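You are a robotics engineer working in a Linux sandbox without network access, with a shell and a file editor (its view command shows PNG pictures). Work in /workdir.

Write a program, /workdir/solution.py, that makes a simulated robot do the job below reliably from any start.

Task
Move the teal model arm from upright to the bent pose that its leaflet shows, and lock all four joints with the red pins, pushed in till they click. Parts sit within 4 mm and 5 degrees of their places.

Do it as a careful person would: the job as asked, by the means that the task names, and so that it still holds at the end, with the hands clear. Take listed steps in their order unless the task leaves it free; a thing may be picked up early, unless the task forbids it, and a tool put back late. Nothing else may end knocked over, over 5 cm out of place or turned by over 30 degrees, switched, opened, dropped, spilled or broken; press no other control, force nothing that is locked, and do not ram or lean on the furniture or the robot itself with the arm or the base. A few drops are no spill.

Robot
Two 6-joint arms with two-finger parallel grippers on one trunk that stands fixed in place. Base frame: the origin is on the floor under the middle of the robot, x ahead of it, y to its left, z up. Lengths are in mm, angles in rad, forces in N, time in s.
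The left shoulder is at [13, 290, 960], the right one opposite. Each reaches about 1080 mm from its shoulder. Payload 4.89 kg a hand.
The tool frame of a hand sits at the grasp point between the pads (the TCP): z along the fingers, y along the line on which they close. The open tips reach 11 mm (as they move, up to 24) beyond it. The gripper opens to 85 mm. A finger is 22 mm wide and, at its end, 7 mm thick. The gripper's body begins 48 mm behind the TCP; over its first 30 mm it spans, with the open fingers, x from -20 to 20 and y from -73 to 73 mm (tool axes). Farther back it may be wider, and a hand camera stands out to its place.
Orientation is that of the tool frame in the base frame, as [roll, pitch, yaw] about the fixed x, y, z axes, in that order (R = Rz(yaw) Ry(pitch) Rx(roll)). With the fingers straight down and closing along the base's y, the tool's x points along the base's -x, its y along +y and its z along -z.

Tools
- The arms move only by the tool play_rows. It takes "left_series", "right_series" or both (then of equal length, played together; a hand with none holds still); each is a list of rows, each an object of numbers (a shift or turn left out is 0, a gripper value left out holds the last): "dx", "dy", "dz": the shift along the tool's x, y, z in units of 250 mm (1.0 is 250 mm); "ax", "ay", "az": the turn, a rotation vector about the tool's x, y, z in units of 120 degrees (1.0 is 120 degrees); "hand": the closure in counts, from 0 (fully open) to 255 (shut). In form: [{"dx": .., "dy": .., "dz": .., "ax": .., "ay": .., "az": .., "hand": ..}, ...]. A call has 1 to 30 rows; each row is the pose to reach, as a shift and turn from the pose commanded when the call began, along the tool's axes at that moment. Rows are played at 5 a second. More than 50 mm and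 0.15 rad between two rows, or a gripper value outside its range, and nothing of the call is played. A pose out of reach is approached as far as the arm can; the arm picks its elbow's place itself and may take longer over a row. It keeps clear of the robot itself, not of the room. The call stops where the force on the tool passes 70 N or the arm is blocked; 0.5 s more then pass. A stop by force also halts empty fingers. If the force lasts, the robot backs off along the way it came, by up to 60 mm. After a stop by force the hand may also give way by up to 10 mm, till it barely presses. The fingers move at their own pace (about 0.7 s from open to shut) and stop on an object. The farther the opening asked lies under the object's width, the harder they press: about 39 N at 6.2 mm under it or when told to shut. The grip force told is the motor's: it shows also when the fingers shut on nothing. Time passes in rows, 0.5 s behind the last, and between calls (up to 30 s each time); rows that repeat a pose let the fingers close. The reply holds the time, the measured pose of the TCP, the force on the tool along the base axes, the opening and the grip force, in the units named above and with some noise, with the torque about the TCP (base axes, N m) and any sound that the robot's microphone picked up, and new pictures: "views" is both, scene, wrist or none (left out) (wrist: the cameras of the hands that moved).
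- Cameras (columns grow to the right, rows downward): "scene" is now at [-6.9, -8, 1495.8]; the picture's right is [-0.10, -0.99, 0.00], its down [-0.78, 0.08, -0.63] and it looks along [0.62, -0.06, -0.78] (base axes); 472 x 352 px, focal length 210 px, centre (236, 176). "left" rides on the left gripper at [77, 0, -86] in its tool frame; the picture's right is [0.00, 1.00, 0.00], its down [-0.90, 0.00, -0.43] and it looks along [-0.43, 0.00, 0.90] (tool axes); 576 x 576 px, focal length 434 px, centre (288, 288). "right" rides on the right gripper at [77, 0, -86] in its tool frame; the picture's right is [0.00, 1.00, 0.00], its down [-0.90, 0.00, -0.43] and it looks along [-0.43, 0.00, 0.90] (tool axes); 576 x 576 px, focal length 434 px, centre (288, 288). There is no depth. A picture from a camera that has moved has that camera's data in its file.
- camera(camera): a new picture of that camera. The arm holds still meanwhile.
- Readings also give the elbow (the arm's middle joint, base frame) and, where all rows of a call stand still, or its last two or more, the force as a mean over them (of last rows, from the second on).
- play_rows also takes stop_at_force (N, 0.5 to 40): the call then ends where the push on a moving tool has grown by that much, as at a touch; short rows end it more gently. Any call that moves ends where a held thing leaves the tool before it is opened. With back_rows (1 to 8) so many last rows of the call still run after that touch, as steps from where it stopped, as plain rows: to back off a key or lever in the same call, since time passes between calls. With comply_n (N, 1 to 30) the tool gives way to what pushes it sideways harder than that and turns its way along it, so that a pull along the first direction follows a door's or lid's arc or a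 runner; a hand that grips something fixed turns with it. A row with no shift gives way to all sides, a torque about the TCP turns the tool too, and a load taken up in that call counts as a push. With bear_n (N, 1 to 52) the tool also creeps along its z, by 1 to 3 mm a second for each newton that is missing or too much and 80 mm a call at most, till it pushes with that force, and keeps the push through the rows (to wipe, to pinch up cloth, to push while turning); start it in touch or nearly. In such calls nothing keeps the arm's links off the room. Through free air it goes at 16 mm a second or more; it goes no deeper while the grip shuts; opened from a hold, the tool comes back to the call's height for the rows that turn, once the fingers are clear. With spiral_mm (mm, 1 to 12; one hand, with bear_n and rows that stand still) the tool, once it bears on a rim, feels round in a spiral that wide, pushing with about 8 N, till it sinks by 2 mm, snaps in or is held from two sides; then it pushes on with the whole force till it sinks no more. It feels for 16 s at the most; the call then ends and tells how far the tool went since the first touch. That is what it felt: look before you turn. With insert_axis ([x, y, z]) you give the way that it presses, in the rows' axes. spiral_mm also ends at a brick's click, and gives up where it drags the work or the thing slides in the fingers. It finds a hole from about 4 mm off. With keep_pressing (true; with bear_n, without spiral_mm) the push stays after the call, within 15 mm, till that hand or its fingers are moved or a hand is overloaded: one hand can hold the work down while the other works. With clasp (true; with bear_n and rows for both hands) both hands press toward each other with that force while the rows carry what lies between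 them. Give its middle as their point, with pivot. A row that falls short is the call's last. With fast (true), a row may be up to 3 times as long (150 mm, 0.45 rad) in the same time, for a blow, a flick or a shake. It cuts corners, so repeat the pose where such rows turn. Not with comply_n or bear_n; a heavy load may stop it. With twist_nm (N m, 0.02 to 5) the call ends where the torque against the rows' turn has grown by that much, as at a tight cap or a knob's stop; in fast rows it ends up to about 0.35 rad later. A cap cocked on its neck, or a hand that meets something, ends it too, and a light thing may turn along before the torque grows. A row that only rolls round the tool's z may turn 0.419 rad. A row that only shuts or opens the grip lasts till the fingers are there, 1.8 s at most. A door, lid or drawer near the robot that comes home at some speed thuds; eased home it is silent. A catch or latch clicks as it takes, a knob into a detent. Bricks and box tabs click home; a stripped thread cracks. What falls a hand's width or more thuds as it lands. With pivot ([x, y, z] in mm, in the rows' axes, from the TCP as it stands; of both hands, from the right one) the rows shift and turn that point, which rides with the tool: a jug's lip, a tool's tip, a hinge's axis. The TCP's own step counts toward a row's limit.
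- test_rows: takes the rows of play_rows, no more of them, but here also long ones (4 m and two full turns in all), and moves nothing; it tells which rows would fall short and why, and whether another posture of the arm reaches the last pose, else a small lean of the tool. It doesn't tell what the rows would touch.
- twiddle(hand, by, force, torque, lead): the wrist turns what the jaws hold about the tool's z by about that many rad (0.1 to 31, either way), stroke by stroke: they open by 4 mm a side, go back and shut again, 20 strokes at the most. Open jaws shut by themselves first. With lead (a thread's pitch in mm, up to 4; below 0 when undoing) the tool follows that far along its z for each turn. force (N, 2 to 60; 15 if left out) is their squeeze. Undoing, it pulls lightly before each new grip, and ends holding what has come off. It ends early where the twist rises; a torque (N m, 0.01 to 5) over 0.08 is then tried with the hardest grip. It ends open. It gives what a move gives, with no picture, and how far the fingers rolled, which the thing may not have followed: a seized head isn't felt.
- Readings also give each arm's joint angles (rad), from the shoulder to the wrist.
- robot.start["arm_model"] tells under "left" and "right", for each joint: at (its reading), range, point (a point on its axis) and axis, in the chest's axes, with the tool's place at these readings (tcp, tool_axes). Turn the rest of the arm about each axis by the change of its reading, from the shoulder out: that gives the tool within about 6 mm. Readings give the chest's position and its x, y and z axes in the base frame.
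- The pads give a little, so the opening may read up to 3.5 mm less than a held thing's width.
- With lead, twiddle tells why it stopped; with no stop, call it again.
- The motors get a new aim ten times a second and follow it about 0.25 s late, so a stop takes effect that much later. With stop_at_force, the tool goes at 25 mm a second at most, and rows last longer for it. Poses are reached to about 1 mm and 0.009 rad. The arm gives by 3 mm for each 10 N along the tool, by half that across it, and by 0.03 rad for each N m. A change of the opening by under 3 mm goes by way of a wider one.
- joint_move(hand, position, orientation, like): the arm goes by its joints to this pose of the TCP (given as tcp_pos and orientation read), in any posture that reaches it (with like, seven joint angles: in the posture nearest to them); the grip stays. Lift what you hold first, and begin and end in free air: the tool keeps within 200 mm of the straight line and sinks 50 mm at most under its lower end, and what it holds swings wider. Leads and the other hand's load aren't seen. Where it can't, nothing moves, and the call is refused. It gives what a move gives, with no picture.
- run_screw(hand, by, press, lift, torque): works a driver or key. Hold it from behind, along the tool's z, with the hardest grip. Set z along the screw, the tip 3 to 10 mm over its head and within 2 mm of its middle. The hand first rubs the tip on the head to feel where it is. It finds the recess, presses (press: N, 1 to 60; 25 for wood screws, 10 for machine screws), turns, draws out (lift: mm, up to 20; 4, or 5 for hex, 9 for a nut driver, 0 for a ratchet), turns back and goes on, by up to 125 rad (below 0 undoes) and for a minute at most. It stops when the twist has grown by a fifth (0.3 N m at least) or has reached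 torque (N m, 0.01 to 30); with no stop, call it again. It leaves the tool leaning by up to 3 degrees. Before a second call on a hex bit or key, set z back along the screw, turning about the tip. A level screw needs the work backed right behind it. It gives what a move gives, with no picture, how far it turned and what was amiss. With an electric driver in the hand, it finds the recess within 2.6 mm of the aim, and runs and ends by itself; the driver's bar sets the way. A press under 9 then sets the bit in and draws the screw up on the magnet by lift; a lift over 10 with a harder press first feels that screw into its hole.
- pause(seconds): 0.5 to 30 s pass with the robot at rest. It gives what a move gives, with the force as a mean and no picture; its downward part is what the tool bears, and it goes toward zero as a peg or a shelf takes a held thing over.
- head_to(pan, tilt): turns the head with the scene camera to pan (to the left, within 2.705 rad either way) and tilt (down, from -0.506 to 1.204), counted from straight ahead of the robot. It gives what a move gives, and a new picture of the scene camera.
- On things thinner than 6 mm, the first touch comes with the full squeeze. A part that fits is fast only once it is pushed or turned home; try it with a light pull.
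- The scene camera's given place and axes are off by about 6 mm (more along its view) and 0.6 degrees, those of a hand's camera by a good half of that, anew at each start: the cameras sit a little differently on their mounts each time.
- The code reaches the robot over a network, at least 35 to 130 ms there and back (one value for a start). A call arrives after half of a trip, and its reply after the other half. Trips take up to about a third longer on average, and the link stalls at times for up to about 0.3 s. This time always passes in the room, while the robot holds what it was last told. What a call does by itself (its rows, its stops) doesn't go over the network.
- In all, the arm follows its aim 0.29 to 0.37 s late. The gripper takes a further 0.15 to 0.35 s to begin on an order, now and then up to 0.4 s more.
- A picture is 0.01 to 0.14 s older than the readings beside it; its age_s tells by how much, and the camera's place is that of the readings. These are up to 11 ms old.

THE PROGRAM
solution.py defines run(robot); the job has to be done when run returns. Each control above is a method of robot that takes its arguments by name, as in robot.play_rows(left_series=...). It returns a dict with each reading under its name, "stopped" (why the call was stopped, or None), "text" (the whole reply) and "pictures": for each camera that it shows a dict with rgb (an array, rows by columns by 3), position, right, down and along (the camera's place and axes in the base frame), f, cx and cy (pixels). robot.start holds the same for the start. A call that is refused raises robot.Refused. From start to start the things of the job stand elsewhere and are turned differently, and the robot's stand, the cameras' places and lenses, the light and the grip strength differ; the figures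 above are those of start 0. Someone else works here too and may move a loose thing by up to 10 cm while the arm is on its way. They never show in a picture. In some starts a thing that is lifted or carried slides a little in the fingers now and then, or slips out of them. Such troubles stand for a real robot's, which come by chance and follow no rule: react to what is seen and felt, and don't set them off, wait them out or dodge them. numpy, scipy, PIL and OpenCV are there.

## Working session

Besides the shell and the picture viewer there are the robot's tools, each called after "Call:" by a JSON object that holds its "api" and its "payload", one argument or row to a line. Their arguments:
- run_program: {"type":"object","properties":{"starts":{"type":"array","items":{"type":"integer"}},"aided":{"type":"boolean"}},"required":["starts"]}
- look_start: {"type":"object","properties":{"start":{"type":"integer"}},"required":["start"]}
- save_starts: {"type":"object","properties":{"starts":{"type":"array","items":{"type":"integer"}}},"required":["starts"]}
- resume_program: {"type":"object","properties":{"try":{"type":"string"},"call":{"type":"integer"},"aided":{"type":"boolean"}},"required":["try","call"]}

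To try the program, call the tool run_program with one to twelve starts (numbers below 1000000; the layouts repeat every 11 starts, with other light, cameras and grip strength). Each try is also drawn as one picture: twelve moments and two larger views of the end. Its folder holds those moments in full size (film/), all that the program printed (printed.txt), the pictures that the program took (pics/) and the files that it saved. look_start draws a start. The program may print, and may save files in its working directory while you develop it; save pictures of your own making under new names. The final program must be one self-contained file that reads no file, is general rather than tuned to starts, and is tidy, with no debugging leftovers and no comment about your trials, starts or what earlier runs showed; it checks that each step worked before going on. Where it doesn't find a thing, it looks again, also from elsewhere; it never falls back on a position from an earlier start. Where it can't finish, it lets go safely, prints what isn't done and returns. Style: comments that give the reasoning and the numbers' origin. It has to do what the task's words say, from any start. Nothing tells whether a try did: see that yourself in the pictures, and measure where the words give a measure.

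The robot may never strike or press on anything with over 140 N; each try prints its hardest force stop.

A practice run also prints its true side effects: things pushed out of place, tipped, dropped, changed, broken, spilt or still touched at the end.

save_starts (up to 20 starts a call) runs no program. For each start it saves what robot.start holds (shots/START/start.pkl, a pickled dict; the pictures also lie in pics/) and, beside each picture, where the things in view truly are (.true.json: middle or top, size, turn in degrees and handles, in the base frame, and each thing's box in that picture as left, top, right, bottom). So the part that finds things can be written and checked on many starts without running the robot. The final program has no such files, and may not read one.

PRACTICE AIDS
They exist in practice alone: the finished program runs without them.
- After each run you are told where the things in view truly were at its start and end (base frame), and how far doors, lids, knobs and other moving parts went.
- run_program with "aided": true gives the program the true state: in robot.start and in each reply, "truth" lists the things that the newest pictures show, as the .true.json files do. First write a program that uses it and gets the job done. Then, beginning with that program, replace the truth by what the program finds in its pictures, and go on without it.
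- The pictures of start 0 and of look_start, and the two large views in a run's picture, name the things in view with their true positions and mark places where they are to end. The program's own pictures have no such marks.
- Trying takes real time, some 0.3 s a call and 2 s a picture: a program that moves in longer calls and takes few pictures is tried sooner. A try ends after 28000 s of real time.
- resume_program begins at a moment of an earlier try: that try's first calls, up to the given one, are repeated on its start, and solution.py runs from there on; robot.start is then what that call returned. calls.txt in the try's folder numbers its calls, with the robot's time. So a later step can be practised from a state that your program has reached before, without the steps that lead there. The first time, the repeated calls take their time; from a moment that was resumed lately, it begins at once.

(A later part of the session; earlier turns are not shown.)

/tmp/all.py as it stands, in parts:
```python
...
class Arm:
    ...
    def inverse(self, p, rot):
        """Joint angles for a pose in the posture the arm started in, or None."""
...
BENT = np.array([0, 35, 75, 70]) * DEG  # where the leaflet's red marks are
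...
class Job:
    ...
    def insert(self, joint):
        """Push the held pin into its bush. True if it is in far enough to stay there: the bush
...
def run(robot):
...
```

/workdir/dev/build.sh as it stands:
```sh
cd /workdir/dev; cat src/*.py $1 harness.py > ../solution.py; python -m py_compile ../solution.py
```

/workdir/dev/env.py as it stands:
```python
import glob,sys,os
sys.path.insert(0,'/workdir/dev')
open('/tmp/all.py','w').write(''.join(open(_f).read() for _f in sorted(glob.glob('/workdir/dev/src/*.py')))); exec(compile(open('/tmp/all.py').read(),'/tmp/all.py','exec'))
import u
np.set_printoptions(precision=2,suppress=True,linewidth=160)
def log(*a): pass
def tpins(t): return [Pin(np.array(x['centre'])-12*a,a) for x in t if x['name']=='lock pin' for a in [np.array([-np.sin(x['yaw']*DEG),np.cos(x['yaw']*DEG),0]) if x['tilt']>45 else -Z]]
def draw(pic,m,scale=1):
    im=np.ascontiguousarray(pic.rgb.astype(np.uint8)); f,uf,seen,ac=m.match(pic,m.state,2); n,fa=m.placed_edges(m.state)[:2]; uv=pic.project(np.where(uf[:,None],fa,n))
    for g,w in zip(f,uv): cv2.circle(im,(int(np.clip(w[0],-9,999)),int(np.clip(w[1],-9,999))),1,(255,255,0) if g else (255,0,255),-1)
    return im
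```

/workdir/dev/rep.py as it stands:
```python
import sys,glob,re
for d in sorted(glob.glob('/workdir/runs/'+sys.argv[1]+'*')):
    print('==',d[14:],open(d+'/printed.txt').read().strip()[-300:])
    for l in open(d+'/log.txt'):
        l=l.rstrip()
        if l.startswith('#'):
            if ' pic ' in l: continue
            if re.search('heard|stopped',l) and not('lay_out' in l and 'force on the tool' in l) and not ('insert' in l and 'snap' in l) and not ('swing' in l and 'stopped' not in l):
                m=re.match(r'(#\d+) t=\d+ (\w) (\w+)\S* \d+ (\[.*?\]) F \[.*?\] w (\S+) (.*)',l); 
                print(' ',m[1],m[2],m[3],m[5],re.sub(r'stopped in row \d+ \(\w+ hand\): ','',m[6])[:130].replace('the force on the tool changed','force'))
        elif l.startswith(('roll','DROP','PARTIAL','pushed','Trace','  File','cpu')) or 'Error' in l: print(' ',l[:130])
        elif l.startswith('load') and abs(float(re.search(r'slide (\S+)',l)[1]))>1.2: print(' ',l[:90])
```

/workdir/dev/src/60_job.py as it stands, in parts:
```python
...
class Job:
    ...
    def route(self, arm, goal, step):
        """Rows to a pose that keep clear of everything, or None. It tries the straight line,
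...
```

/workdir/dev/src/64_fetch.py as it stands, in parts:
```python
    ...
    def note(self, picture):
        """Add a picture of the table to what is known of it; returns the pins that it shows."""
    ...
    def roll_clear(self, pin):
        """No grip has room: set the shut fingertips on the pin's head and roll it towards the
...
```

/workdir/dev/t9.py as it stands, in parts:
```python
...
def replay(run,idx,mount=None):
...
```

```bash
cd /workdir/dev; nproc; sh build.sh; (for i in 0 1 2 3 4 5; do timeout 550 python mock.py $i > /tmp/mock_$i.txt 2>&1 & done; wait); cat /tmp/mock_[0-5].txt
```

```text
2
Done: the model arm is bent and its four pins are home.
0 home [0, 1, 2, 3] q [ 0.19 34.91 74.84 69.87] t 360 real 485 {'l model': (1.2, 'swing<bend3'), 'r model': (-0.2, 'grip<lock3'), 'r holder': (12.1, 'grip<pick2'), 'r table': (1.1, 'grip<lay_out3'), 'r pins': (11.1, 'grip<lock4'), 'off0': 0.1, 'off1': 0.4, 'off2': 0.3, 'off3': 0.4}
Done: the model arm is bent and its four pins are home.
2 home [0, 1, 2, 3] q [ 0.3  34.86 74.91 69.87] t 366 real 515 {'l model': (1.7, 'swing<bend3'), 'r model': (0.6, 'grip<lock3'), 'r holder': (6.4, 'pick<fetch_pin3'), 'r table': (1.1, 'grip<lay_out3'), 'r pins': (11.9, 'grip<lock4'), 'off0': 0.6, 'off1': 0.1, 'off2': 1.4, 'off3': 0.5}
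Done: the model arm is bent and its four pins are home.
4 home [0, 1, 2, 3] q [ 0.09 34.86 74.85 69.76] t 367 real 504 {'l model': (1.3, 'grip<take_hold3'), 'r model': (0.6, 'grip<lock3'), 'r holder': (4.4, 'pick<fetch_pin3'), 'r table': (0.8, 'grip<pick0'), 'r pins': (3.7, 'grip<pick1'), 'off0': 0.6, 'off1': 0.7, 'off2': 0.4, 'off3': 0.6}
```

```bash
cd /workdir/dev; timeout 300 python t9.py 019_start33 3 140 141 142 143 2>&1 | tail -20
```

```text
[(array([ 751., -185.,  729.]), array([-0.32,  0.95, -0.  ]), np.float64(0.57))]
[(array([ 750., -185.,  729.]), array([-0.26,  0.97, -0.  ]), np.float64(0.69))]
[]
[(array([ 750., -185.,  729.]), array([-0.28,  0.96,  0.  ]), np.float64(0.57))]
[ 749.89 -184.86  729.22] (None, -10)
```

```bash
cd /workdir/dev; cat > t14.py <<'E'
from t9 import *
J,pics=replay(sys.argv[1],list(map(int,sys.argv[3:]))); J.model.state[4:8]=BENT; J.model.pinned=list(range(int(sys.argv[2])))
for p in pics: J.note(p)
import env
pin=J.loose[0]
class Stop(Exception): pass
def tr(arm,p,rot,opening=None):
    print('travel',p,rot[:,2],'route',bool(J.route(arm,(p,rot),45))); raise Stop
J.travel=tr
J.right.readings['right_tcp_pos']=P0=u.run(sys.argv[1])[int(sys.argv[-1])]['tcp'][0].tolist()
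R=u.run(sys.argv[1])[int(sys.argv[-1])]['tcp'][1]
J.right.readings['right_orientation']=Rotation.from_matrix(R).as_euler('xyz').tolist()
J.right.readings['right_joint angles']=np.insert(J.right.inverse(np.array(P0),R),2,0)
try: print(J.roll_clear(pin))
except Stop: pass
E
timeout 300 python t14.py 019_start33 3 140 141 142 143 2>&1 | tail
```

```text
travel [ 755.66 -183.19  812.52] [ 0.  0. -1.] route True
```

View /workdir/pics/a.png

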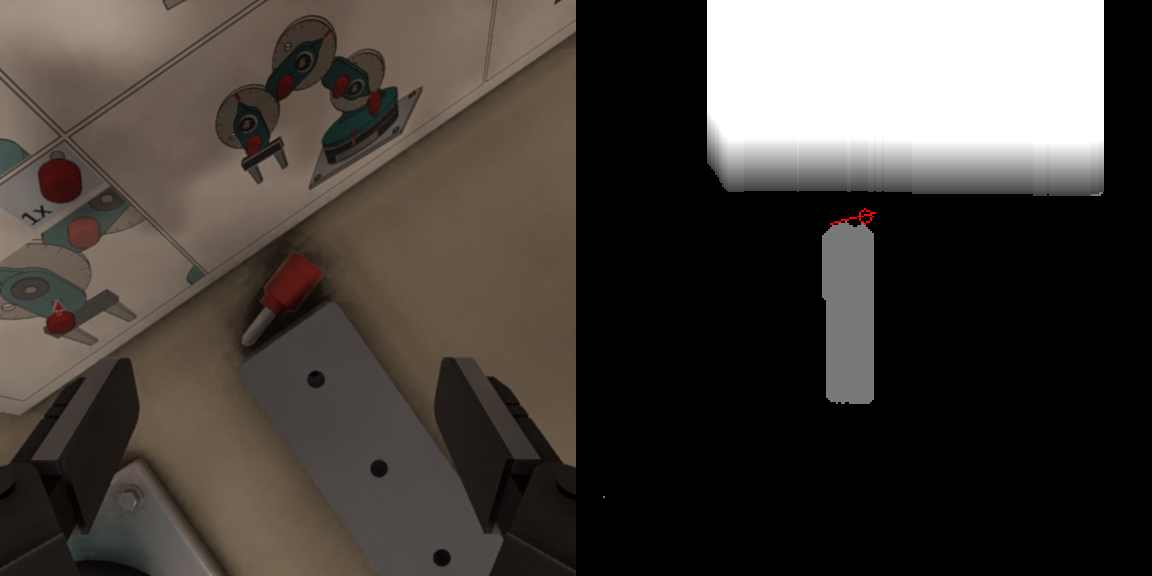

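Call:
{"api": "run_program", "payload": {
  "starts": [34,35,36,37,38,39,40,41],
  "aided": true
}}

```text
start 34: the program ran to its end; ended at 536 s after 229 calls; force stops 0; side effects: none; picture: runs/020_start34/film.png
truly, at the start (base frame, mm): lock pin middle [592.0, -123.0, 729.0], turned 109.0 degrees; lock pin middle [522.0, -184.0, 729.0], turned -7.0 degrees; lock pin middle [646.0, -256.0, 729.0], turned 37.0 degrees; lock pin middle [582.0, -279.0, 729.0], turned -56.0 degrees; model arm hand middle [648.0, -12.0, 1010.0], turned to -0.0 degrees (shut -15.0, open 90.0); model arm forearm middle [656.0, -4.0, 952.0], turned to -0.0 degrees (shut -15.0, open 95.0); model arm upper link middle [664.0, 3.0, 869.0], turned to -0.0 degrees (shut -15.0, open 55.0); model arm turntable middle [664.0, 4.0, 779.0], turned to 45.0 degrees (shut -20.0, open 65.0); pin holder middle [645.0, -170.0, 734.0], turned -90.0 degrees; backup battery middle [585.0, 275.0, 748.0], turned -87.0 degrees; fuse packet middle [490.0, 270.0, 748.0], turned -95.0 degrees; leaflet middle [870.0, -230.0, 853.0], turned -90.0 degrees; servo motor middle [397.0, 275.0, 749.0], turned -84.0 degrees; brown mailer right inner wall middle [446.0, 366.0, 741.0], turned to 0.0 degrees (shut 90.0, open 0.0)
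truly, at the end (base frame, mm): lock pin middle [636.0, 122.0, 826.0], turned -90.0 degrees; lock pin middle [646.0, 67.0, 870.0], turned -90.0 degrees; lock pin middle [621.0, -36.0, 774.0], turned 61.0 degrees; lock pin middle [656.0, 9.0, 828.0], turned -90.0 degrees; model arm upper link middle [667.0, 30.0, 858.0], turned to 35.1 degrees (shut -15.0, open 55.0); model arm forearm middle [657.0, 99.0, 859.0], turned to 74.9 degrees (shut -15.0, open 95.0); model arm hand middle [646.0, 122.0, 816.0], turned to 69.8 degrees (shut -15.0, open 90.0); model arm turntable middle [668.0, -5.0, 779.0], turned to -0.2 degrees (shut -20.0, open 65.0); fuse packet middle [490.0, 270.0, 748.0], turned -95.0 degrees; backup battery middle [585.0, 275.0, 748.0], turned -87.0 degrees; pin holder middle [645.0, -170.0, 734.0], turned -90.0 degrees; brown mailer right inner wall middle [446.0, 366.0, 741.0], turned to 0.0 degrees (shut 90.0, open 0.0); brown mailer right wall top middle [446.0, 400.0, 741.0], turned to 0.0 degrees (shut 90.0, open 0.0); servo motor middle [397.0, 275.0, 749.0], turned -84.0 degrees; brown mailer right outer wall middle [446.0, 435.0, 741.0], turned to -0.0 degrees (shut 90.0, open 0.0); brown mailer right back ear middle [534.0, 445.0, 741.0], turned to 0.0 degrees (shut 90.0, open 0.0)
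truly, parts that move: model arm hand turns from -15 (shut) to 90 (open) degrees: -0 at the start, -0 to 70.2 on the way, 69.8 at the end; model arm forearm turns from -15 (shut) to 95 (open) degrees: -0 at the start, -0 to 75.3 on the way, 74.9 at the end; model arm upper link turns from -15 (shut) to 55 (open) degrees: -0 at the start, -0 to 35.3 on the way, 35.1 at the end; model arm turntable turns from -20 (shut) to 65 (open) degrees: 45 at the start, -1.4 to 45 on the way, -0.2 at the end; brown mailer right inner wall turns from 90 (shut) to 0 (open) degrees: 0 at the start, 0 to 0 on the way, 0 at the end; brown mailer right wall top turns from 90 (shut) to 0 (open) degrees: 0 at the start, 0 to 0 on the way, 0 at the end; brown mailer right back ear turns from 90 (shut) to 0 (open) degrees: 0 at the start, 0 to 0 on the way, 0 at the end; brown mailer right outer wall turns from 90 (shut) to 0 (open) degrees: -0 at the start, -0 to -0 on the way, -0 at the end
Done: the model arm is bent and its four pins are home.

start 35: the program ran to its end; ended at 542 s after 243 calls; force stops 0; side effects: none; picture: runs/020_start35/film.png
truly, at the start (base frame, mm): lock pin middle [720.0, -110.0, 729.0], turned -99.0 degrees; lock pin middle [591.0, -286.0, 729.0], turned 123.0 degrees; lock pin middle [737.0, -258.0, 729.0], turned -109.0 degrees; lock pin middle [641.0, -230.0, 729.0], turned 78.0 degrees; model arm forearm middle [656.0, -4.0, 952.0], turned to -0.0 degrees (shut -15.0, open 95.0); model arm hand middle [648.0, -12.0, 1010.0], turned to -0.0 degrees (shut -15.0, open 90.0); model arm upper link middle [664.0, 3.0, 869.0], turned to -0.0 degrees (shut -15.0, open 55.0); model arm turntable middle [664.0, 4.0, 779.0],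 turned to 45.0 degrees (shut -20.0, open 65.0); backup battery middle [585.0, 275.0, 748.0], turned -87.0 degrees; fuse packet middle [490.0, 270.0, 748.0], turned -95.0 degrees; pin holder middle [645.0, -170.0, 734.0], turned -90.0 degrees; servo motor middle [397.0, 275.0, 749.0], turned -84.0 degrees; leaflet middle [879.0, -275.0, 853.0], turned -90.0 degrees; brown mailer right inner wall middle [446.0, 366.0, 741.0], turned to 0.0 degrees (shut 90.0, open 0.0); brown mailer right wall top middle [446.0, 400.0, 741.0], turned to 0.0 degrees (shut 90.0, open 0.0); brown mailer right back ear middle [534.0, 445.0, 741.0], turned to 0.0 degrees (shut 90.0, open 0.0)
truly, at the end (base frame, mm): lock pin middle [637.0, 122.0, 827.0], turned -90.0 degrees; lock pin middle [646.0, 67.0, 870.0], turned -90.0 degrees; lock pin middle [621.0, -36.0, 774.0], turned 106.0 degrees; lock pin middle [656.0, 9.0, 828.0], turned -90.0 degrees; model arm upper link middle [667.0, 30.0, 858.0], turned to 35.1 degrees (shut -15.0, open 55.0); model arm forearm middle [657.0, 100.0, 859.0], turned to 74.8 degrees (shut -15.0, open 95.0); model arm hand middle [646.0, 122.0, 816.0], turned to 69.8 degrees (shut -15.0, open 90.0); model arm turntable middle [668.0, -5.0, 779.0], turned to -0.3 degrees (shut -20.0, open 65.0); fuse packet middle [490.0, 270.0, 748.0], turned -95.0 degrees; backup battery middle [585.0, 275.0, 748.0], turned -87.0 degrees; pin holder middle [645.0, -170.0, 734.0], turned -90.0 degrees; brown mailer right inner wall middle [446.0, 366.0, 741.0], turned to 0.0 degrees (shut 90.0, open 0.0); brown mailer right wall top middle [446.0, 400.0, 741.0], turned to 0.0 degrees (shut 90.0, open 0.0); servo motor middle [397.0, 275.0, 749.0], turned -84.0 degrees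; brown mailer right outer wall middle [446.0, 435.0, 741.0], turned to -0.0 degrees (shut 90.0, open 0.0); brown mailer right back ear middle [534.0, 445.0, 741.0], turned to 0.0 degrees (shut 90.0, open 0.0)
truly, parts that move: model arm forearm turns from -15 (shut) to 95 (open) degrees: -0 at the start, -0 to 75.3 on the way, 74.8 at the end; model arm hand turns from -15 (shut) to 90 (open) degrees: -0 at the start, -0 to 70.4 on the way, 69.8 at the end; model arm upper link turns from -15 (shut) to 55 (open) degrees: -0 at the start, -0 to 35.4 on the way, 35.1 at the end; model arm turntable turns from -20 (shut) to 65 (open) degrees: 45 at the start, -1.2 to 45 on the way, -0.3 at the end; brown mailer right inner wall turns from 90 (shut) to 0 (open) degrees: 0 at the start, 0 to 0 on the way, 0 at the end; brown mailer right wall top turns from 90 (shut) to 0 (open) degrees: 0 at the start, 0 to 0 on the way, 0 at the end; brown mailer right back ear turns from 90 (shut) to 0 (open) degrees: 0 at the start, 0 to 0 on the way, 0 at the end; brown mailer right outer wall turns from 90 (shut) to 0 (open) degrees: -0 at the start, -0 to -0 on the way, -0 at the end
Done: the model arm is bent and its four pins are home.

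start 36: the program ran to its end; ended at 709 s after 333 calls; force stops 0; side effects: none; picture: runs/020_start36/film.png
truly, at the start (base frame, mm): lock pin middle [602.0, -121.0, 729.0], turned -80.0 degrees; lock pin middle [756.0, -110.0, 729.0], turned 164.0 degrees; lock pin middle [746.0, -230.0, 729.0], turned -13.0 degrees; lock pin middle [626.0, -259.0, 729.0], turned -87.0 degrees; model arm hand middle [648.0, -12.0, 1010.0], turned to -0.0 degrees (shut -15.0, open 90.0); model arm forearm middle [656.0, -4.0, 952.0], turned to -0.0 degrees (shut -15.0, open 95.0); model arm upper link middle [664.0, 3.0, 869.0], turned to -0.0 degrees (shut -15.0, open 55.0); model arm turntable middle [664.0, 4.0, 779.0], turned to 45.0 degrees (shut -20.0, open 65.0); backup battery middle [585.0, 275.0, 748.0], turned -87.0 degrees; fuse packet middle [490.0, 270.0, 748.0], turned -95.0 degrees; servo motor middle [397.0, 275.0, 749.0], turned -84.0 degrees; pin holder middle [645.0, -170.0, 734.0], turned -90.0 degrees; leaflet middle [883.0, -288.0, 853.0], turned -90.0 degrees; brown mailer right inner wall middle [446.0, 366.0, 741.0], turned to 0.0 degrees (shut 90.0, open 0.0); brown mailer right wall top middle [446.0, 400.0, 741.0], turned to 0.0 degrees (shut 90.0, open 0.0)
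truly, at the end (base frame, mm): lock pin middle [646.0, 67.0, 869.0], turned 90.0 degrees; lock pin middle [183.0, 56.0, 55.0], turned -85.0 degrees; model arm forearm middle [657.0, 100.0, 857.0], turned to 75.6 degrees (shut -15.0, open 95.0); model arm hand middle [646.0, 121.0, 814.0], turned to 70.1 degrees (shut -15.0, open 90.0); model arm upper link middle [667.0, 30.0, 858.0], turned to 35.5 degrees (shut -15.0, open 55.0); backup battery middle [585.0, 275.0, 748.0], turned -87.0 degrees; model arm turntable middle [668.0, -5.0, 779.0], turned to -0.3 degrees (shut -20.0, open 65.0); fuse packet middle [490.0, 270.0, 748.0], turned -95.0 degrees; brown mailer right lid wing middle [623.0, 455.0, 741.0], turned to 0.0 degrees (shut 90.0, open 0.0); leaflet middle [874.0, 535.0, 873.0], turned -90.0 degrees; brown mailer right back ear middle [534.0, 445.0, 741.0], turned to 0.0 degrees (shut 90.0, open 0.0); brown mailer right inner wall middle [446.0, 366.0, 741.0], turned to 0.0 degrees (shut 90.0, open 0.0); brown mailer right wall top middle [446.0, 400.0, 741.0], turned to 0.0 degrees (shut 90.0, open 0.0); servo motor middle [397.0, 275.0, 749.0], turned -84.0 degrees; brown mailer right outer wall middle [446.0, 435.0, 741.0], turned to -0.0 degrees (shut 90.0, open 0.0); brown mailer tuck flap middle [706.0, 565.0, 741.0], turned to -0.0 degrees (shut 90.0, open 0.0)
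truly, parts that move: model arm hand turns from -15 (shut) to 90 (open) degrees: -0 at the start, -0 to 70.1 on the way, 70.1 at the end; model arm forearm turns from -15 (shut) to 95 (open) degrees: -0 at the start, -0 to 75.8 on the way, 75.6 at the end; model arm upper link turns from -15 (shut) to 55 (open) degrees: -0 at the start, -0 to 35.5 on the way, 35.5 at the end; model arm turntable turns from -20 (shut) to 65 (open) degrees: 45 at the start, -1.5 to 45.2 on the way, -0.3 at the end; brown mailer right inner wall turns from 90 (shut) to 0 (open) degrees: 0 at the start, 0 to 0 on the way, 0 at the end; brown mailer right wall top turns from 90 (shut) to 0 (open) degrees: 0 at the start, 0 to 0 on the way, 0 at the end; brown mailer right back ear turns from 90 (shut) to 0 (open) degrees: 0 at the start, 0 to 0 on the way, 0 at the end; brown mailer right outer wall turns from 90 (shut) to 0 (open) degrees: -0 at the start, -0 to -0 on the way, -0 at the end
Stopped: no loose pin was found. Joints still to lock: wrist.

start 37: the program ran to its end; ended at 532 s after 241 calls; force stops 0; side effects: none; picture: runs/020_start37/film.png
truly, at the start (base frame, mm): lock pin middle [525.0, -114.0, 729.0], turned -153.0 degrees; lock pin middle [569.0, -246.0, 729.0], turned 59.0 degrees; lock pin middle [732.0, -114.0, 729.0], turned -106.0 degrees; lock pin middle [645.0, -253.0, 729.0], turned -143.0 degrees; model arm hand middle [648.0, -12.0, 1010.0], turned to -0.0 degrees (shut -15.0, open 90.0); model arm forearm middle [656.0, -4.0, 952.0], turned to -0.0 degrees (shut -15.0, open 95.0); model arm upper link middle [664.0, 3.0, 869.0], turned to -0.0 degrees (shut -15.0, open 55.0); model arm turntable middle [664.0, 4.0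, 779.0], turned to 45.0 degrees (shut -20.0, open 65.0); pin holder middle [645.0, -170.0, 734.0], turned -90.0 degrees; backup battery middle [585.0, 275.0, 748.0], turned -87.0 degrees; fuse packet middle [490.0, 270.0, 748.0], turned -95.0 degrees; leaflet middle [879.0, -275.0, 853.0], turned -90.0 degrees; servo motor middle [397.0, 275.0, 749.0], turned -84.0 degrees; brown mailer right inner wall middle [446.0, 366.0, 741.0], turned to 0.0 degrees (shut 90.0, open 0.0)
truly, at the end (base frame, mm): lock pin middle [646.0, 67.0, 870.0], turned -90.0 degrees; lock pin middle [656.0, 9.0, 828.0], turned -91.0 degrees; lock pin middle [637.0, 121.0, 825.0], turned -90.0 degrees; lock pin middle [621.0, -36.0, 774.0], turned -64.0 degrees; model arm upper link middle [667.0, 30.0, 858.0], turned to 35.3 degrees (shut -15.0, open 55.0); model arm forearm middle [657.0, 100.0, 858.0], turned to 75.3 degrees (shut -15.0, open 95.0); model arm hand middle [646.0, 121.0, 815.0], turned to 69.8 degrees (shut -15.0, open 90.0); model arm turntable middle [668.0, -5.0, 779.0], turned to -0.3 degrees (shut -20.0, open 65.0); fuse packet middle [490.0, 270.0, 748.0], turned -95.0 degrees; backup battery middle [585.0, 275.0, 748.0], turned -87.0 degrees; pin holder middle [645.0, -170.0, 734.0], turned -90.0 degrees; brown mailer right inner wall middle [446.0, 366.0, 741.0], turned to 0.0 degrees (shut 90.0, open 0.0); brown mailer right wall top middle [446.0, 400.0, 741.0], turned to 0.0 degrees (shut 90.0, open 0.0); servo motor middle [397.0, 275.0, 749.0], turned -84.0 degrees; brown mailer right outer wall middle [446.0, 435.0, 741.0], turned to -0.0 degrees (shut 90.0, open 0.0); brown mailer right back ear middle [534.0, 445.0, 741.0], turned to 0.0 degrees (shut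 90.0, open 0.0)
truly, parts that move: model arm hand turns from -15 (shut) to 90 (open) degrees: -0 at the start, -0 to 70.1 on the way, 69.8 at the end; model arm forearm turns from -15 (shut) to 95 (open) degrees: -0 at the start, -0 to 75.5 on the way, 75.3 at the end; model arm upper link turns from -15 (shut) to 55 (open) degrees: -0 at the start, -0.1 to 35.4 on the way, 35.3 at the end; model arm turntable turns from -20 (shut) to 65 (open) degrees: 45 at the start, -1.6 to 45 on the way, -0.3 at the end; brown mailer right inner wall turns from 90 (shut) to 0 (open) degrees: 0 at the start, 0 to 0 on the way, 0 at the end; brown mailer right wall top turns from 90 (shut) to 0 (open) degrees: 0 at the start, 0 to 0 on the way, 0 at the end; brown mailer right back ear turns from 90 (shut) to 0 (open) degrees: 0 at the start, 0 to 0 on the way, 0 at the end; brown mailer right outer wall turns from 90 (shut) to 0 (open) degrees: -0 at the start, -0 to -0 on the way, -0 at the end
Done: the model arm is bent and its four pins are home.

start 38: the program ran to its end; ended at 489 s after 239 calls; force stops 0; side effects: none; picture: runs/020_start38/film.png
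truly, at the start (base frame, mm): lock pin middle [654.0, -284.0, 729.0], turned 20.0 degrees; lock pin middle [757.0, -200.0, 729.0], turned 162.0 degrees; lock pin middle [518.0, -206.0, 729.0], turned -152.0 degrees; lock pin middle [596.0, -98.0, 729.0], turned -112.0 degrees; model arm forearm middle [656.0, -4.0, 952.0], turned to -0.0 degrees (shut -15.0, open 95.0); model arm hand middle [648.0, -12.0, 1010.0], turned to -0.0 degrees (shut -15.0, open 90.0); model arm upper link middle [664.0, 3.0, 869.0], turned to -0.0 degrees (shut -15.0, open 55.0); model arm turntable middle [664.0, 4.0, 779.0], turned to 45.0 degrees (shut -20.0, open 65.0); backup battery middle [585.0, 275.0, 748.0], turned -87.0 degrees; fuse packet middle [490.0, 270.0, 748.0], turned -95.0 degrees; servo motor middle [397.0, 275.0, 749.0], turned -84.0 degrees; brown mailer right inner wall middle [446.0, 366.0, 741.0], turned to 0.0 degrees (shut 90.0, open 0.0); brown mailer right wall top middle [446.0, 400.0, 741.0], turned to 0.0 degrees (shut 90.0, open 0.0); pin holder middle [645.0, -170.0, 734.0], turned -90.0 degrees; brown mailer right back ear middle [534.0, 445.0, 741.0], turned to 0.0 degrees (shut 90.0, open 0.0); brown mailer right outer wall middle [446.0, 435.0, 741.0], turned to -0.0 degrees (shut 90.0, open 0.0)
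truly, at the end (base frame, mm): lock pin middle [656.0, 9.0, 828.0], turned -90.0 degrees; lock pin middle [646.0, 67.0, 870.0], turned -90.0 degrees; lock pin middle [621.0, -36.0, 774.0], turned 135.0 degrees; lock pin middle [637.0, 121.0, 827.0], turned -90.0 degrees; model arm upper link middle [667.0, 30.0, 858.0], turned to 35.0 degrees (shut -15.0, open 55.0); model arm forearm middle [657.0, 99.0, 859.0], turned to 75.0 degrees (shut -15.0, open 95.0); model arm hand middle [646.0, 121.0, 816.0], turned to 70.1 degrees (shut -15.0, open 90.0); model arm turntable middle [668.0, -5.0, 779.0], turned to -0.3 degrees (shut -20.0, open 65.0); fuse packet middle [490.0, 270.0, 748.0], turned -95.0 degrees; backup battery middle [585.0, 275.0, 748.0], turned -87.0 degrees; pin holder middle [645.0, -170.0, 734.0], turned -90.0 degrees; brown mailer right inner wall middle [446.0, 366.0, 741.0], turned to 0.0 degrees (shut 90.0, open 0.0); brown mailer right wall top middle [446.0, 400.0, 741.0], turned to 0.0 degrees (shut 90.0, open 0.0); servo motor middle [397.0, 275.0, 749.0], turned -84.0 degrees; brown mailer right outer wall middle [446.0, 435.0, 741.0], turned to -0.0 degrees (shut 90.0, open 0.0); brown mailer right back ear middle [534.0, 445.0, 741.0], turned to 0.0 degrees (shut 90.0, open 0.0)
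truly, parts that move: model arm forearm turns from -15 (shut) to 95 (open) degrees: -0 at the start, -0 to 75.6 on the way, 75 at the end; model arm hand turns from -15 (shut) to 90 (open) degrees: -0 at the start, -0 to 70.8 on the way, 70.1 at the end; model arm upper link turns from -15 (shut) to 55 (open) degrees: -0 at the start, -0.1 to 35.4 on the way, 35 at the end; model arm turntable turns from -20 (shut) to 65 (open) degrees: 45 at the start, -1.4 to 45.3 on the way, -0.3 at the end; brown mailer right inner wall turns from 90 (shut) to 0 (open) degrees: 0 at the start, 0 to 0 on the way, 0 at the end; brown mailer right wall top turns from 90 (shut) to 0 (open) degrees: 0 at the start, 0 to 0 on the way, 0 at the end; brown mailer right back ear turns from 90 (shut) to 0 (open) degrees: 0 at the start, 0 to 0 on the way, 0 at the end; brown mailer right outer wall turns from 90 (shut) to 0 (open) degrees: -0 at the start, -0 to -0 on the way, -0 at the end
Done: the model arm is bent and its four pins are home.

start 39: the program ran to its end; ended at 576 s after 253 calls; force stops 0; side effects: none; picture: runs/020_start39/film.png
truly, at the start (base frame, mm): lock pin middle [664.0, -129.0, 729.0], turned 116.0 degrees; lock pin middle [636.0, -276.0, 729.0], turned 40.0 degrees; lock pin middle [568.0, -242.0, 729.0], turned -132.0 degrees; lock pin middle [719.0, -136.0, 729.0], turned -113.0 degrees; model arm hand middle [648.0, -12.0, 1010.0], turned to -0.0 degrees (shut -15.0, open 90.0); model arm forearm middle [656.0, -4.0, 952.0], turned to -0.0 degrees (shut -15.0, open 95.0); model arm upper link middle [664.0, 3.0, 869.0], turned to -0.0 degrees (shut -15.0, open 55.0); model arm turntable middle [664.0, 4.0, 779.0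], turned to 45.0 degrees (shut -20.0, open 65.0); fuse packet middle [490.0, 270.0, 748.0], turned -95.0 degrees; backup battery middle [585.0, 275.0, 748.0], turned -87.0 degrees; servo motor middle [397.0, 275.0, 749.0], turned -84.0 degrees; brown mailer right inner wall middle [446.0, 366.0, 741.0], turned to 0.0 degrees (shut 90.0, open 0.0); brown mailer right wall top middle [446.0, 400.0, 741.0], turned to 0.0 degrees (shut 90.0, open 0.0); brown mailer right back ear middle [534.0, 445.0, 741.0], turned to 0.0 degrees (shut 90.0, open 0.0); brown mailer right outer wall middle [446.0, 435.0, 741.0], turned to -0.0 degrees (shut 90.0, open 0.0); brown mailer right lid wing middle [623.0, 455.0, 741.0], turned to 0.0 degrees (shut 90.0, open 0.0)
truly, at the end (base frame, mm): lock pin middle [637.0, 122.0, 826.0], turned -90.0 degrees; lock pin middle [621.0, -36.0, 774.0], turned 134.0 degrees; lock pin middle [656.0, 9.0, 828.0], turned -90.0 degrees; lock pin middle [646.0, 67.0, 870.0], turned -90.0 degrees; model arm upper link middle [667.0, 30.0, 858.0], turned to 35.1 degrees (shut -15.0, open 55.0); model arm forearm middle [657.0, 99.0, 858.0], turned to 75.0 degrees (shut -15.0, open 95.0); model arm hand middle [646.0, 122.0, 816.0], turned to 69.8 degrees (shut -15.0, open 90.0); model arm turntable middle [668.0, -5.0, 779.0], turned to -0.3 degrees (shut -20.0, open 65.0); fuse packet middle [490.0, 270.0, 748.0], turned -95.0 degrees; backup battery middle [585.0, 275.0, 748.0], turned -87.0 degrees; pin holder middle [645.0, -170.0, 734.0], turned -90.0 degrees; brown mailer right inner wall middle [446.0, 366.0, 741.0], turned to 0.0 degrees (shut 90.0, open 0.0); brown mailer right wall top middle [446.0, 400.0, 741.0], turned to 0.0 degrees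 (shut 90.0, open 0.0); servo motor middle [397.0, 275.0, 749.0], turned -84.0 degrees; brown mailer right outer wall middle [446.0, 435.0, 741.0], turned to -0.0 degrees (shut 90.0, open 0.0); brown mailer right back ear middle [534.0, 445.0, 741.0], turned to 0.0 degrees (shut 90.0, open 0.0)
truly, parts that move: model arm hand turns from -15 (shut) to 90 (open) degrees: -0 at the start, -0 to 70.2 on the way, 69.8 at the end; model arm forearm turns from -15 (shut) to 95 (open) degrees: -0 at the start, -0 to 75.5 on the way, 75 at the end; model arm upper link turns from -15 (shut) to 55 (open) degrees: -0 at the start, -0 to 35.3 on the way, 35.1 at the end; model arm turntable turns from -20 (shut) to 65 (open) degrees: 45 at the start, -1.3 to 45 on the way, -0.3 at the end; brown mailer right inner wall turns from 90 (shut) to 0 (open) degrees: 0 at the start, 0 to 0 on the way, 0 at the end; brown mailer right wall top turns from 90 (shut) to 0 (open) degrees: 0 at the start, 0 to 0 on the way, 0 at the end; brown mailer right back ear turns from 90 (shut) to 0 (open) degrees: 0 at the start, 0 to 0 on the way, 0 at the end; brown mailer right outer wall turns from 90 (shut) to 0 (open) degrees: -0 at the start, -0 to -0 on the way, -0 at the end
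Done: the model arm is bent and its four pins are home.

start 40: the program ran to its end; ended at 588 s after 263 calls; force stops 0; side effects: none; picture: runs/020_start40/film.png
truly, at the start (base frame, mm): lock pin middle [638.0, -74.0, 737.0], turned -127.0 degrees; lock pin middle [511.0, -203.0, 729.0], turned -163.0 degrees; lock pin middle [725.0, -258.0, 729.0], turned 128.0 degrees; lock pin middle [649.0, -221.0, 729.0], turned 150.0 degrees; model arm hand middle [648.0, -12.0, 1010.0], turned to -0.0 degrees (shut -15.0, open 90.0); model arm forearm middle [656.0, -4.0, 952.0], turned to -0.0 degrees (shut -15.0, open 95.0); model arm upper link middle [664.0, 3.0, 869.0], turned to -0.0 degrees (shut -15.0, open 55.0); model arm turntable middle [664.0, 4.0, 779.0], turned to 45.0 degrees (shut -20.0, open 65.0); pin holder middle [645.0, -170.0, 734.0], turned -90.0 degrees; backup battery middle [585.0, 275.0, 748.0], turned -87.0 degrees; fuse packet middle [490.0, 270.0, 748.0], turned -95.0 degrees; servo motor middle [397.0, 275.0, 749.0], turned -84.0 degrees; leaflet middle [877.0, -268.0, 853.0], turned -89.0 degrees; brown mailer right inner wall middle [446.0, 366.0, 741.0], turned to 0.0 degrees (shut 90.0, open 0.0); brown mailer right wall top middle [446.0, 400.0, 741.0], turned to 0.0 degrees (shut 90.0, open 0.0); brown mailer right back ear middle [534.0, 445.0, 741.0], turned to 0.0 degrees (shut 90.0, open 0.0)
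truly, at the end (base frame, mm): lock pin middle [636.0, 122.0, 826.0], turned -90.0 degrees; lock pin middle [656.0, 9.0, 828.0], turned -90.0 degrees; lock pin middle [621.0, -36.0, 774.0], turned 45.0 degrees; lock pin middle [646.0, 67.0, 870.0], turned -90.0 degrees; model arm upper link middle [667.0, 30.0, 858.0], turned to 35.1 degrees (shut -15.0, open 55.0); model arm forearm middle [657.0, 99.0, 858.0], turned to 74.9 degrees (shut -15.0, open 95.0); model arm hand middle [646.0, 122.0, 816.0], turned to 69.7 degrees (shut -15.0, open 90.0); model arm turntable middle [668.0, -5.0, 779.0], turned to -0.3 degrees (shut -20.0, open 65.0); fuse packet middle [490.0, 270.0, 748.0], turned -95.0 degrees; backup battery middle [585.0, 275.0, 748.0], turned -87.0 degrees; pin holder middle [645.0, -170.0, 734.0], turned -90.0 degrees; brown mailer right inner wall middle [446.0, 366.0, 741.0], turned to 0.0 degrees (shut 90.0, open 0.0); brown mailer right wall top middle [446.0, 400.0, 741.0], turned to 0.0 degrees (shut 90.0, open 0.0); servo motor middle [397.0, 275.0, 749.0], turned -84.0 degrees; brown mailer right outer wall middle [446.0, 435.0, 741.0], turned to -0.0 degrees (shut 90.0, open 0.0); brown mailer right back ear middle [534.0, 445.0, 741.0], turned to 0.0 degrees (shut 90.0, open 0.0)
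truly, parts that move: model arm hand turns from -15 (shut) to 90 (open) degrees: -0 at the start, -0 to 70.4 on the way, 69.7 at the end; model arm forearm turns from -15 (shut) to 95 (open) degrees: -0 at the start, -0 to 75.3 on the way, 74.9 at the end; model arm upper link turns from -15 (shut) to 55 (open) degrees: -0 at the start, -0 to 35.1 on the way, 35.1 at the end; model arm turntable turns from -20 (shut) to 65 (open) degrees: 45 at the start, -1.3 to 45.3 on the way, -0.3 at the end; brown mailer right inner wall turns from 90 (shut) to 0 (open) degrees: 0 at the start, 0 to 0 on the way, 0 at the end; brown mailer right wall top turns from 90 (shut) to 0 (open) degrees: 0 at the start, 0 to 0 on the way, 0 at the end; brown mailer right back ear turns from 90 (shut) to 0 (open) degrees: 0 at the start, 0 to 0 on the way, 0 at the end; brown mailer right outer wall turns from 90 (shut) to 0 (open) degrees: -0 at the start, -0 to -0 on the way, -0 at the end
Done: the model arm is bent and its four pins are home.

start 41: the program ran to its end; ended at 550 s after 232 calls; force stops 0; side effects: none; picture: runs/020_start41/film.png
truly, at the start (base frame, mm): lock pin middle [729.0, -251.0, 729.0], turned -148.0 degrees; lock pin middle [638.0, -88.0, 730.0], turned 28.0 degrees; lock pin middle [608.0, -296.0, 729.0], turned -88.0 degrees; lock pin middle [676.0, -115.0, 729.0], turned 51.0 degrees; model arm forearm middle [656.0, -4.0, 952.0], turned to -0.0 degrees (shut -15.0, open 95.0); model arm hand middle [648.0, -12.0, 1010.0], turned to -0.0 degrees (shut -15.0, open 90.0); model arm upper link middle [664.0, 3.0, 869.0], turned to -0.0 degrees (shut -15.0, open 55.0); model arm turntable middle [664.0, 4.0, 779.0],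 turned to 45.0 degrees (shut -20.0, open 65.0); backup battery middle [585.0, 275.0, 748.0], turned -87.0 degrees; fuse packet middle [490.0, 270.0, 748.0], turned -95.0 degrees; leaflet middle [873.0, -287.0, 853.0], turned -92.0 degrees; pin holder middle [645.0, -170.0, 734.0], turned -90.0 degrees; servo motor middle [397.0, 275.0, 749.0], turned -84.0 degrees; brown mailer right inner wall middle [446.0, 366.0, 741.0], turned to 0.0 degrees (shut 90.0, open 0.0); brown mailer right lid wing middle [623.0, 455.0, 741.0], turned to 0.0 degrees (shut 90.0, open 0.0); brown mailer right back ear middle [534.0, 445.0, 741.0], turned to 0.0 degrees (shut 90.0, open 0.0)
truly, at the end (base frame, mm): lock pin middle [621.0, -36.0, 774.0], turned -63.0 degrees; lock pin middle [646.0, 67.0, 870.0], turned -90.0 degrees; lock pin middle [656.0, 9.0, 828.0], turned -90.0 degrees; lock pin middle [637.0, 121.0, 826.0], turned -90.0 degrees; model arm upper link middle [667.0, 30.0, 858.0], turned to 35.1 degrees (shut -15.0, open 55.0); model arm forearm middle [657.0, 99.0, 858.0], turned to 75.3 degrees (shut -15.0, open 95.0); model arm hand middle [646.0, 121.0, 815.0], turned to 70.1 degrees (shut -15.0, open 90.0); model arm turntable middle [668.0, -5.0, 779.0], turned to -0.3 degrees (shut -20.0, open 65.0); fuse packet middle [490.0, 270.0, 748.0], turned -95.0 degrees; backup battery middle [585.0, 275.0, 748.0], turned -87.0 degrees; pin holder middle [645.0, -170.0, 734.0], turned -90.0 degrees; brown mailer right inner wall middle [446.0, 366.0, 741.0], turned to 0.0 degrees (shut 90.0, open 0.0); brown mailer right wall top middle [446.0, 400.0, 741.0], turned to 0.0 degrees (shut 90.0, open 0.0); servo motor middle [397.0, 275.0, 749.0], turned -84.0 degrees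; brown mailer right outer wall middle [446.0, 435.0, 741.0], turned to -0.0 degrees (shut 90.0, open 0.0); brown mailer right back ear middle [534.0, 445.0, 741.0], turned to 0.0 degrees (shut 90.0, open 0.0)
truly, parts that move: model arm forearm turns from -15 (shut) to 95 (open) degrees: -0 at the start, -0 to 75.5 on the way, 75.3 at the end; model arm hand turns from -15 (shut) to 90 (open) degrees: -0 at the start, -0 to 70.3 on the way, 70.1 at the end; model arm upper link turns from -15 (shut) to 55 (open) degrees: -0 at the start, -0 to 35.2 on the way, 35.1 at the end; model arm turntable turns from -20 (shut) to 65 (open) degrees: 45 at the start, -1.5 to 45 on the way, -0.3 at the end; brown mailer right inner wall turns from 90 (shut) to 0 (open) degrees: 0 at the start, 0 to 0 on the way, 0 at the end; brown mailer right lid wing turns from 90 (shut) to 0 (open) degrees: 0 at the start, 0 to 0 on the way, 0 at the end; brown mailer right back ear turns from 90 (shut) to 0 (open) degrees: 0 at the start, 0 to 0 on the way, 0 at the end; brown mailer right wall top turns from 90 (shut) to 0 (open) degrees: 0 at the start, 0 to 0 on the way, 0 at the end
Done: the model arm is bent and its four pins are home.
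```

```bash
cd /workdir/dev; python rep.py 020 | cut -c1-200; cat slips.py; python slips.py 020
```

```text
== 020_start34 Done: the model arm is bent and its four pins are home.
  load [-5.65, -0.0, 19.27] [0.65, -0.0, 0.76] slide 1.62 0.42 [5, 26, 7, 26, 57] [-0.26, 35
  cpu 84.68
== 020_start35 Done: the model arm is bent and its four pins are home.
  cpu 80.15
== 020_start36 Stopped: no loose pin was found. Joints still to lock: wrist.
  #186 r insert 0.0  heard: thud
  #187 r insert 0.0 the held thing left the tool; heard: thud, thud
  cpu 113.11
== 020_start37 Done: the model arm is bent and its four pins are home.
  cpu 89.73
== 020_start38 Done: the model arm is bent and its four pins are home.
  cpu 77.98
== 020_start39 Done: the model arm is bent and its four pins are home.
  roll [-0.42, 0.91, -0.0] 5 -20
  cpu 110.4
== 020_start40 Done: the model arm is bent and its four pins are home.
  #137 r insert 17.6 force
  load [-4.71, -0.0, 19.53] [0.64, 0.0, 0.77] slide 1.7 0.51 [0, 14, 1, 13, 56] [-0.3, 35.04
  cpu 93.38
== 020_start41 Done: the model arm is bent and its four pins are home.
  cpu 109.89
import glob,re,sys
for d in sorted(glob.glob('/workdir/runs/0[12]*')):
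    if d[14:17]<sys.argv[1]: continue
    try: L=open(d+'/log.txt').read().split('\n')
    except: continue
    for i,l in enumerate(L):
        if 'left the tool' in l:
            prev=[x for x in L[:i] if re.match(r'#\d+ t=',x)][-1]
            g=lambda x:[round(float(v)) for v in re.search(r'\[(.*?)\]',x)[1].split(',')]
            seen={x.split()[0] for y in L[:i] if ' pic ' in y for x in re.findall(r'\((.*?)\)',y)}
            new=None
            for y in L[i:]:
                if ' pic ' in y:
                    n=[x for x in re.findall(r'\((.*?)\)',y) if x.split()[0] not in seen and not re.match(r'62[01],-3[56],774|65[56],9,828|64[567],67,870',x)]
                    if n: new=n; break
            print(d[14:],l.split()[3][:22],'rows',l.split()[4],'from',g(prev),'stop',g(l),'->',new)
020_start36 insert<lock<work rows 8 from [593, 69, 885] stop [593, 69, 884] -> ['183,55,55 y-85 t90']
```

```bash
cd /workdir/dev; grep -n -E '^#(17[0-9]|18[0-9]|19[0-3]) |^pick|^load' ../runs/020_start36/log.txt | awk -F: '$1>215 && $1<275' | cut -c1-230; python slips.py 000
```

```text
216:#180 t=392 r pick<fetch_pin<lock 6 [521.1, -97.8, 746.4] F [0.1, -0.4, -0.3] w 32.3 
217:#181 t=393 r settle<pick<fetch_pin 2 [523.1, -98.0, 746.2] F [-0.6, 0.4, -0.3] w 32.3 
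218:#182 t=394 r settle<pick<fetch_pin 2 [522.7, -98.4, 744.8] F [0.1, -0.2, 1.3] w 32.3 
219:#183 t=396 r grip<pick<fetch_pin 4 [522.7, -98.5, 744.8] F [0.1, 0.3, -0.4] w 18.1 
220:#184 t=398 r pick<fetch_pin<lock 3 [522.9, -98.5, 756.5] F [-0.1, 0.0, -0.3] w 18.1 
221:#185 t=400 r travel<insert<lock 10 [569.2, 66.0, 887.0] F [-0.4, -0.5, -0.4] w 18.1 
222:#186 t=402 r insert<lock<work 2 [593.3, 69.2, 884.6] F [0.5, -0.4, 0.0] w 0.0  heard: thud
223:#187 t=403 r insert<lock<work 8 [593.3, 69.2, 884.5] F [-0.3, -0.1, -0.3] w 0.0 stopped in row 1 (right hand): the held thing left the tool; heard: thud, thud
224:#188 t=404 r travel<lock<work 3 [589.3, 67.4, 915.2] F [0.0, 0.7, -0.2] w 30.3 
225:#189 pic 36 right confirm<lock<work (602,-121,729 y-80 t90) (183,55,55 y-85 t90) (621,-36,774 y97 t0) (656,9,828 y-91 t90) f75.2 u35.4 h0.1 t-0.4
227:#190 t=410 r travel<look_at_model<watch 25 [528.8, 44.1, 965.1] F [0.4, 0.4, 0.0] w 84.3 
228:#191 pic 37 right look_at_model<watch<joint_error (602,-121,729 y-80 t90) (183,55,55 y-85 t90) (621,-36,774 y97 t0) (656,9,828 y-91 t90) u35.4 f75.2 h0.1 t-0.4
230:#192 t=412 l travel<park_left<bend 3 [469.9, 350.7, 1079.8] F [-0.2, 0.6, -0.4] w 25.7 
231:#193 t=417 r travel<look_down<survey 21 [558.8, -147.5, 897.8] F [-0.8, 0.8, 0.2] w 84.3 
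246:pick [614.32, -119.05, 728.83] [613.75, -118.89, 728.73] [-0.99, -0.17, -0.0] 0.83 open 60.0 tool z [-0.0, -0.0, -1.0]
270:pick [540.7, -118.94, 728.85] [540.53, -118.52, 728.73] [-1.0, 0.0, 0.0] 0.88 open 30.0 tool z [-0.0, 0.0, -1.0]
014_start2 insert<lock<work rows 16 from [610, 9, 843] stop [636, 8, 845] -> ['550,-74,729 y18 t90']
014_start3 travel<lay_out<fetch_p rows 26 from [759, -100, 801] stop [619, -52, 911] -> ['684,-117,729 y-115 t90']
016_start11 pick<fetch_pin<lock rows 6 from [648, -236, 748] stop [648, -235, 790] -> ['640,-290,729 y175 t90']
016_start11 travel<lay_out<fetch_p rows 30 from [721, -278, 795] stop [691, -239, 794] -> ['698,-204,742 y11 t135']
016_start11 pick<fetch_pin<lock rows 6 from [636, -30, 799] stop [629, -32, 817] -> None
017_start16 travel<lay_out<fetch_p rows 27 from [529, 10, 797] stop [521, 1, 792] -> ['512,-12,744 y10 t180']
017_start16 travel<lay_out<fetch_p rows 23 from [757, -200, 793] stop [648, -177, 792] -> ['730,-238,729 y-150 t90']
018_start21 travel<lay_out<fetch_p rows 15 from [532, -88, 790] stop [530, -82, 790] -> ['526,-118,729 y172 t90']
018_start23 travel<lay_out<fetch_p rows 8 from [511, -45, 787] stop [511, -22, 786] -> ['580,-50,731 y-92 t94']
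018_start26 travel<lay_out<fetch_p rows 28 from [526, -262, 797] stop [519, -162, 791] -> ['462,-229,729 y134 t90']
018_start27 travel<insert<lock rows 27 from [498, -14, 796] stop [531, -21, 814] -> ['471,21,729 y-110 t90']
018_start27 travel<lay_out<fetch_p rows 11 from [512, -196, 795] stop [509, -56, 787] -> ['624,-73,737 y-137 t90']
018_start27 travel<lay_out<fetch_p rows 23 from [757, -202, 792] stop [677, -195, 792] -> ['743,-200,744 y-84 t180']
019_start28 travel<lay_out<fetch_p rows 22 from [721, -229, 795] stop [635, -225, 795] -> ['658,-313,729 y24 t90']
019_start28 pick<fetch_pin<_lk rows 6 from [598, -214, 742] stop [598, -214, 783] -> ['592,-222,729 y98 t90']
019_start28 travel<lay_out<fetch_p rows 30 from [759, -150, 796] stop [582, -100, 786] -> ['505,-133,729 y-57 t90']
019_start29 travel<_lk<work rows 15 from [554, -46, 813] stop [561, -37, 816] -> ['-168,229,9 y-175 t90']
019_start30 travel<lay_out<fetch_p rows 16 from [723, -241, 796] stop [535, -131, 793] -> ['571,-292,729 y-90 t90', '608,-312,729 y90 t90']
019_start30 travel<lay_out<fetch_p rows 27 from [583, -290, 798] stop [565, -223, 793] -> ['182,-275,9 y-154 t90']
019_start32 travel<_lk<work rows 13 from [690, -97, 821] stop [691, -97, 821] -> ['765,-110,744 y-145 t180']
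019_start32 travel<_lk<work rows 30 from [524, -93, 795] stop [563, -118, 820] -> ['540,-63,729 y91 t90']
019_start32 travel<lay_out<fetch_p rows 26 from [552, -63, 795] stop [535, -94, 786] -> ['559,-103,744 y-169 t180']
019_start32 pick<fetch_pin<_lk rows 6 from [524, -95, 745] stop [524, -95, 782] -> ['545,-96,729 y-92 t90']
019_start33 travel<insert<lock rows 27 from [524, -91, 795] stop [584, -51, 838] -> ['622,-115,729 y133 t90']
020_start36 insert<lock<work rows 8 from [593, 69, 885] stop [593, 69, 884] -> ['183,55,55 y-85 t90']
```

```bash
cd /workdir/dev; cp -r src /tmp/src_020; cat ed.py; awk 'length>120 && !/^ *log\(/ {print FILENAME":"FNR": "length": "$0}' src/*.py; python -m pyflakes --version; python -m pycodestyle --version; python -m flake8 --version; grep -n "log(" src/*.py | cut -c1-120
```

```text
def sub(f,*pairs):
    f='/workdir/dev/'+f; s=open(f).read()
    for a,b in pairs:
        assert s.count(a)>=1,(f,a); s=s.replace(a,b)
    open(f,'w').write(s)
def cut(f,a,b,new):
    f='/workdir/dev/'+f; s=open(f).read(); i=s.index(a); j=s.index(b,i) if b else len(s); open(f,'w').write(s[:i]+new+s[j:])
src/30_model.py:138: 122:             score += np.select([kind == 0, kind == 1], [(inner > TEAL) & (outer < TEAL), (outer > TEAL) & (inner < TEAL)],
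src/30_model.py:157: 122:         depths = [[ndimage.distance_transform_edt(mask & ~p.cover(p.fingers, 3)) for mask in (p.hue < TEAL, p.hue > TEAL)]
src/30_model.py:183: 121:         across *= np.sign(np.einsum("ni,ni->n", across, picture.project(points + normal * 0.1, mount) - pixels))[:, None]
src/30_model.py:190: 129:         fitting = np.select([kind == 0, kind == 1], [(inner > TEAL) & (abs(outer) < TEAL), (outer > TEAL) & (abs(inner) < TEAL)],
src/50_room.py:20: 122:                    for wide, thick, front, back in ((11, 7, 0, 7), (11, 13.5, 7, 38), (18, 25, 38, 45), (18, 32, 45, 58))]
src/64_fetch.py:30: 133:         grid = sorted(itertools.product(range(-170, 161, 110), range(-450, 211, 110)), key=lambda s: np.hypot(s[0] + 60, s[1] + 120))
src/64_fetch.py:99: 124:             free = [clearance(np.array([pin.at(s) + way * step - Z * 3 for s in (-10, 0, 10)]), near) > 1 for step in steps]
src/64_fetch.py:105: 121:             start = backed((pin.head + Z * (HEAD_RADIUS + 7 * abs(np.sin(slant * DEG))) - way * lead, rot), tip_reach(0))
src/66_set.py:157: 124:         for step in (lambda: self.right.load and self.lay_out(), lambda: withdraw(self.right), lambda: withdraw(self.left)):
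src/60_job.py:145:        log('sighted', model.state[:3])
src/60_job.py:148:        log('rough', model.state[:5])
src/60_job.py:157:        log("located", model.state[:3], model.state[3:8] / DEG, model.state[8:11], model.state[11:14] 
src/62_bend.py:17:        log("measure", joint, model.angles / DEG, found, model.state[:3])
src/64_fetch.py:23:        log("pins", *[(p.head.round(1).tolist(), p.axis.round(2).tolist(), round(float(p.match), 2)) 
src/64_fetch.py:112:        log("roll", way, lead, slant)
src/64_fetch.py:139:        log("pick", pin.head, seen.head, seen.axis, seen.match, "open", grip.opening, "tool z", grip
src/66_set.py:29:        log("load", arm.load.head, arm.load.axis, "slide", slide, best.match, found, self.model.angles 
src/66_set.py:56:            log("pushed", self.short_of_home(joint, pin), aside)
src/66_set.py:70:        log("bush", joint, (best.head - seat.head) @ axes, best.match)
src/66_set.py:131:            log("end", self.model.angles / DEG)
python3.13: No module named pyflakes
python3.13: No module named pycodestyle
python3.13: No module named flake8
```

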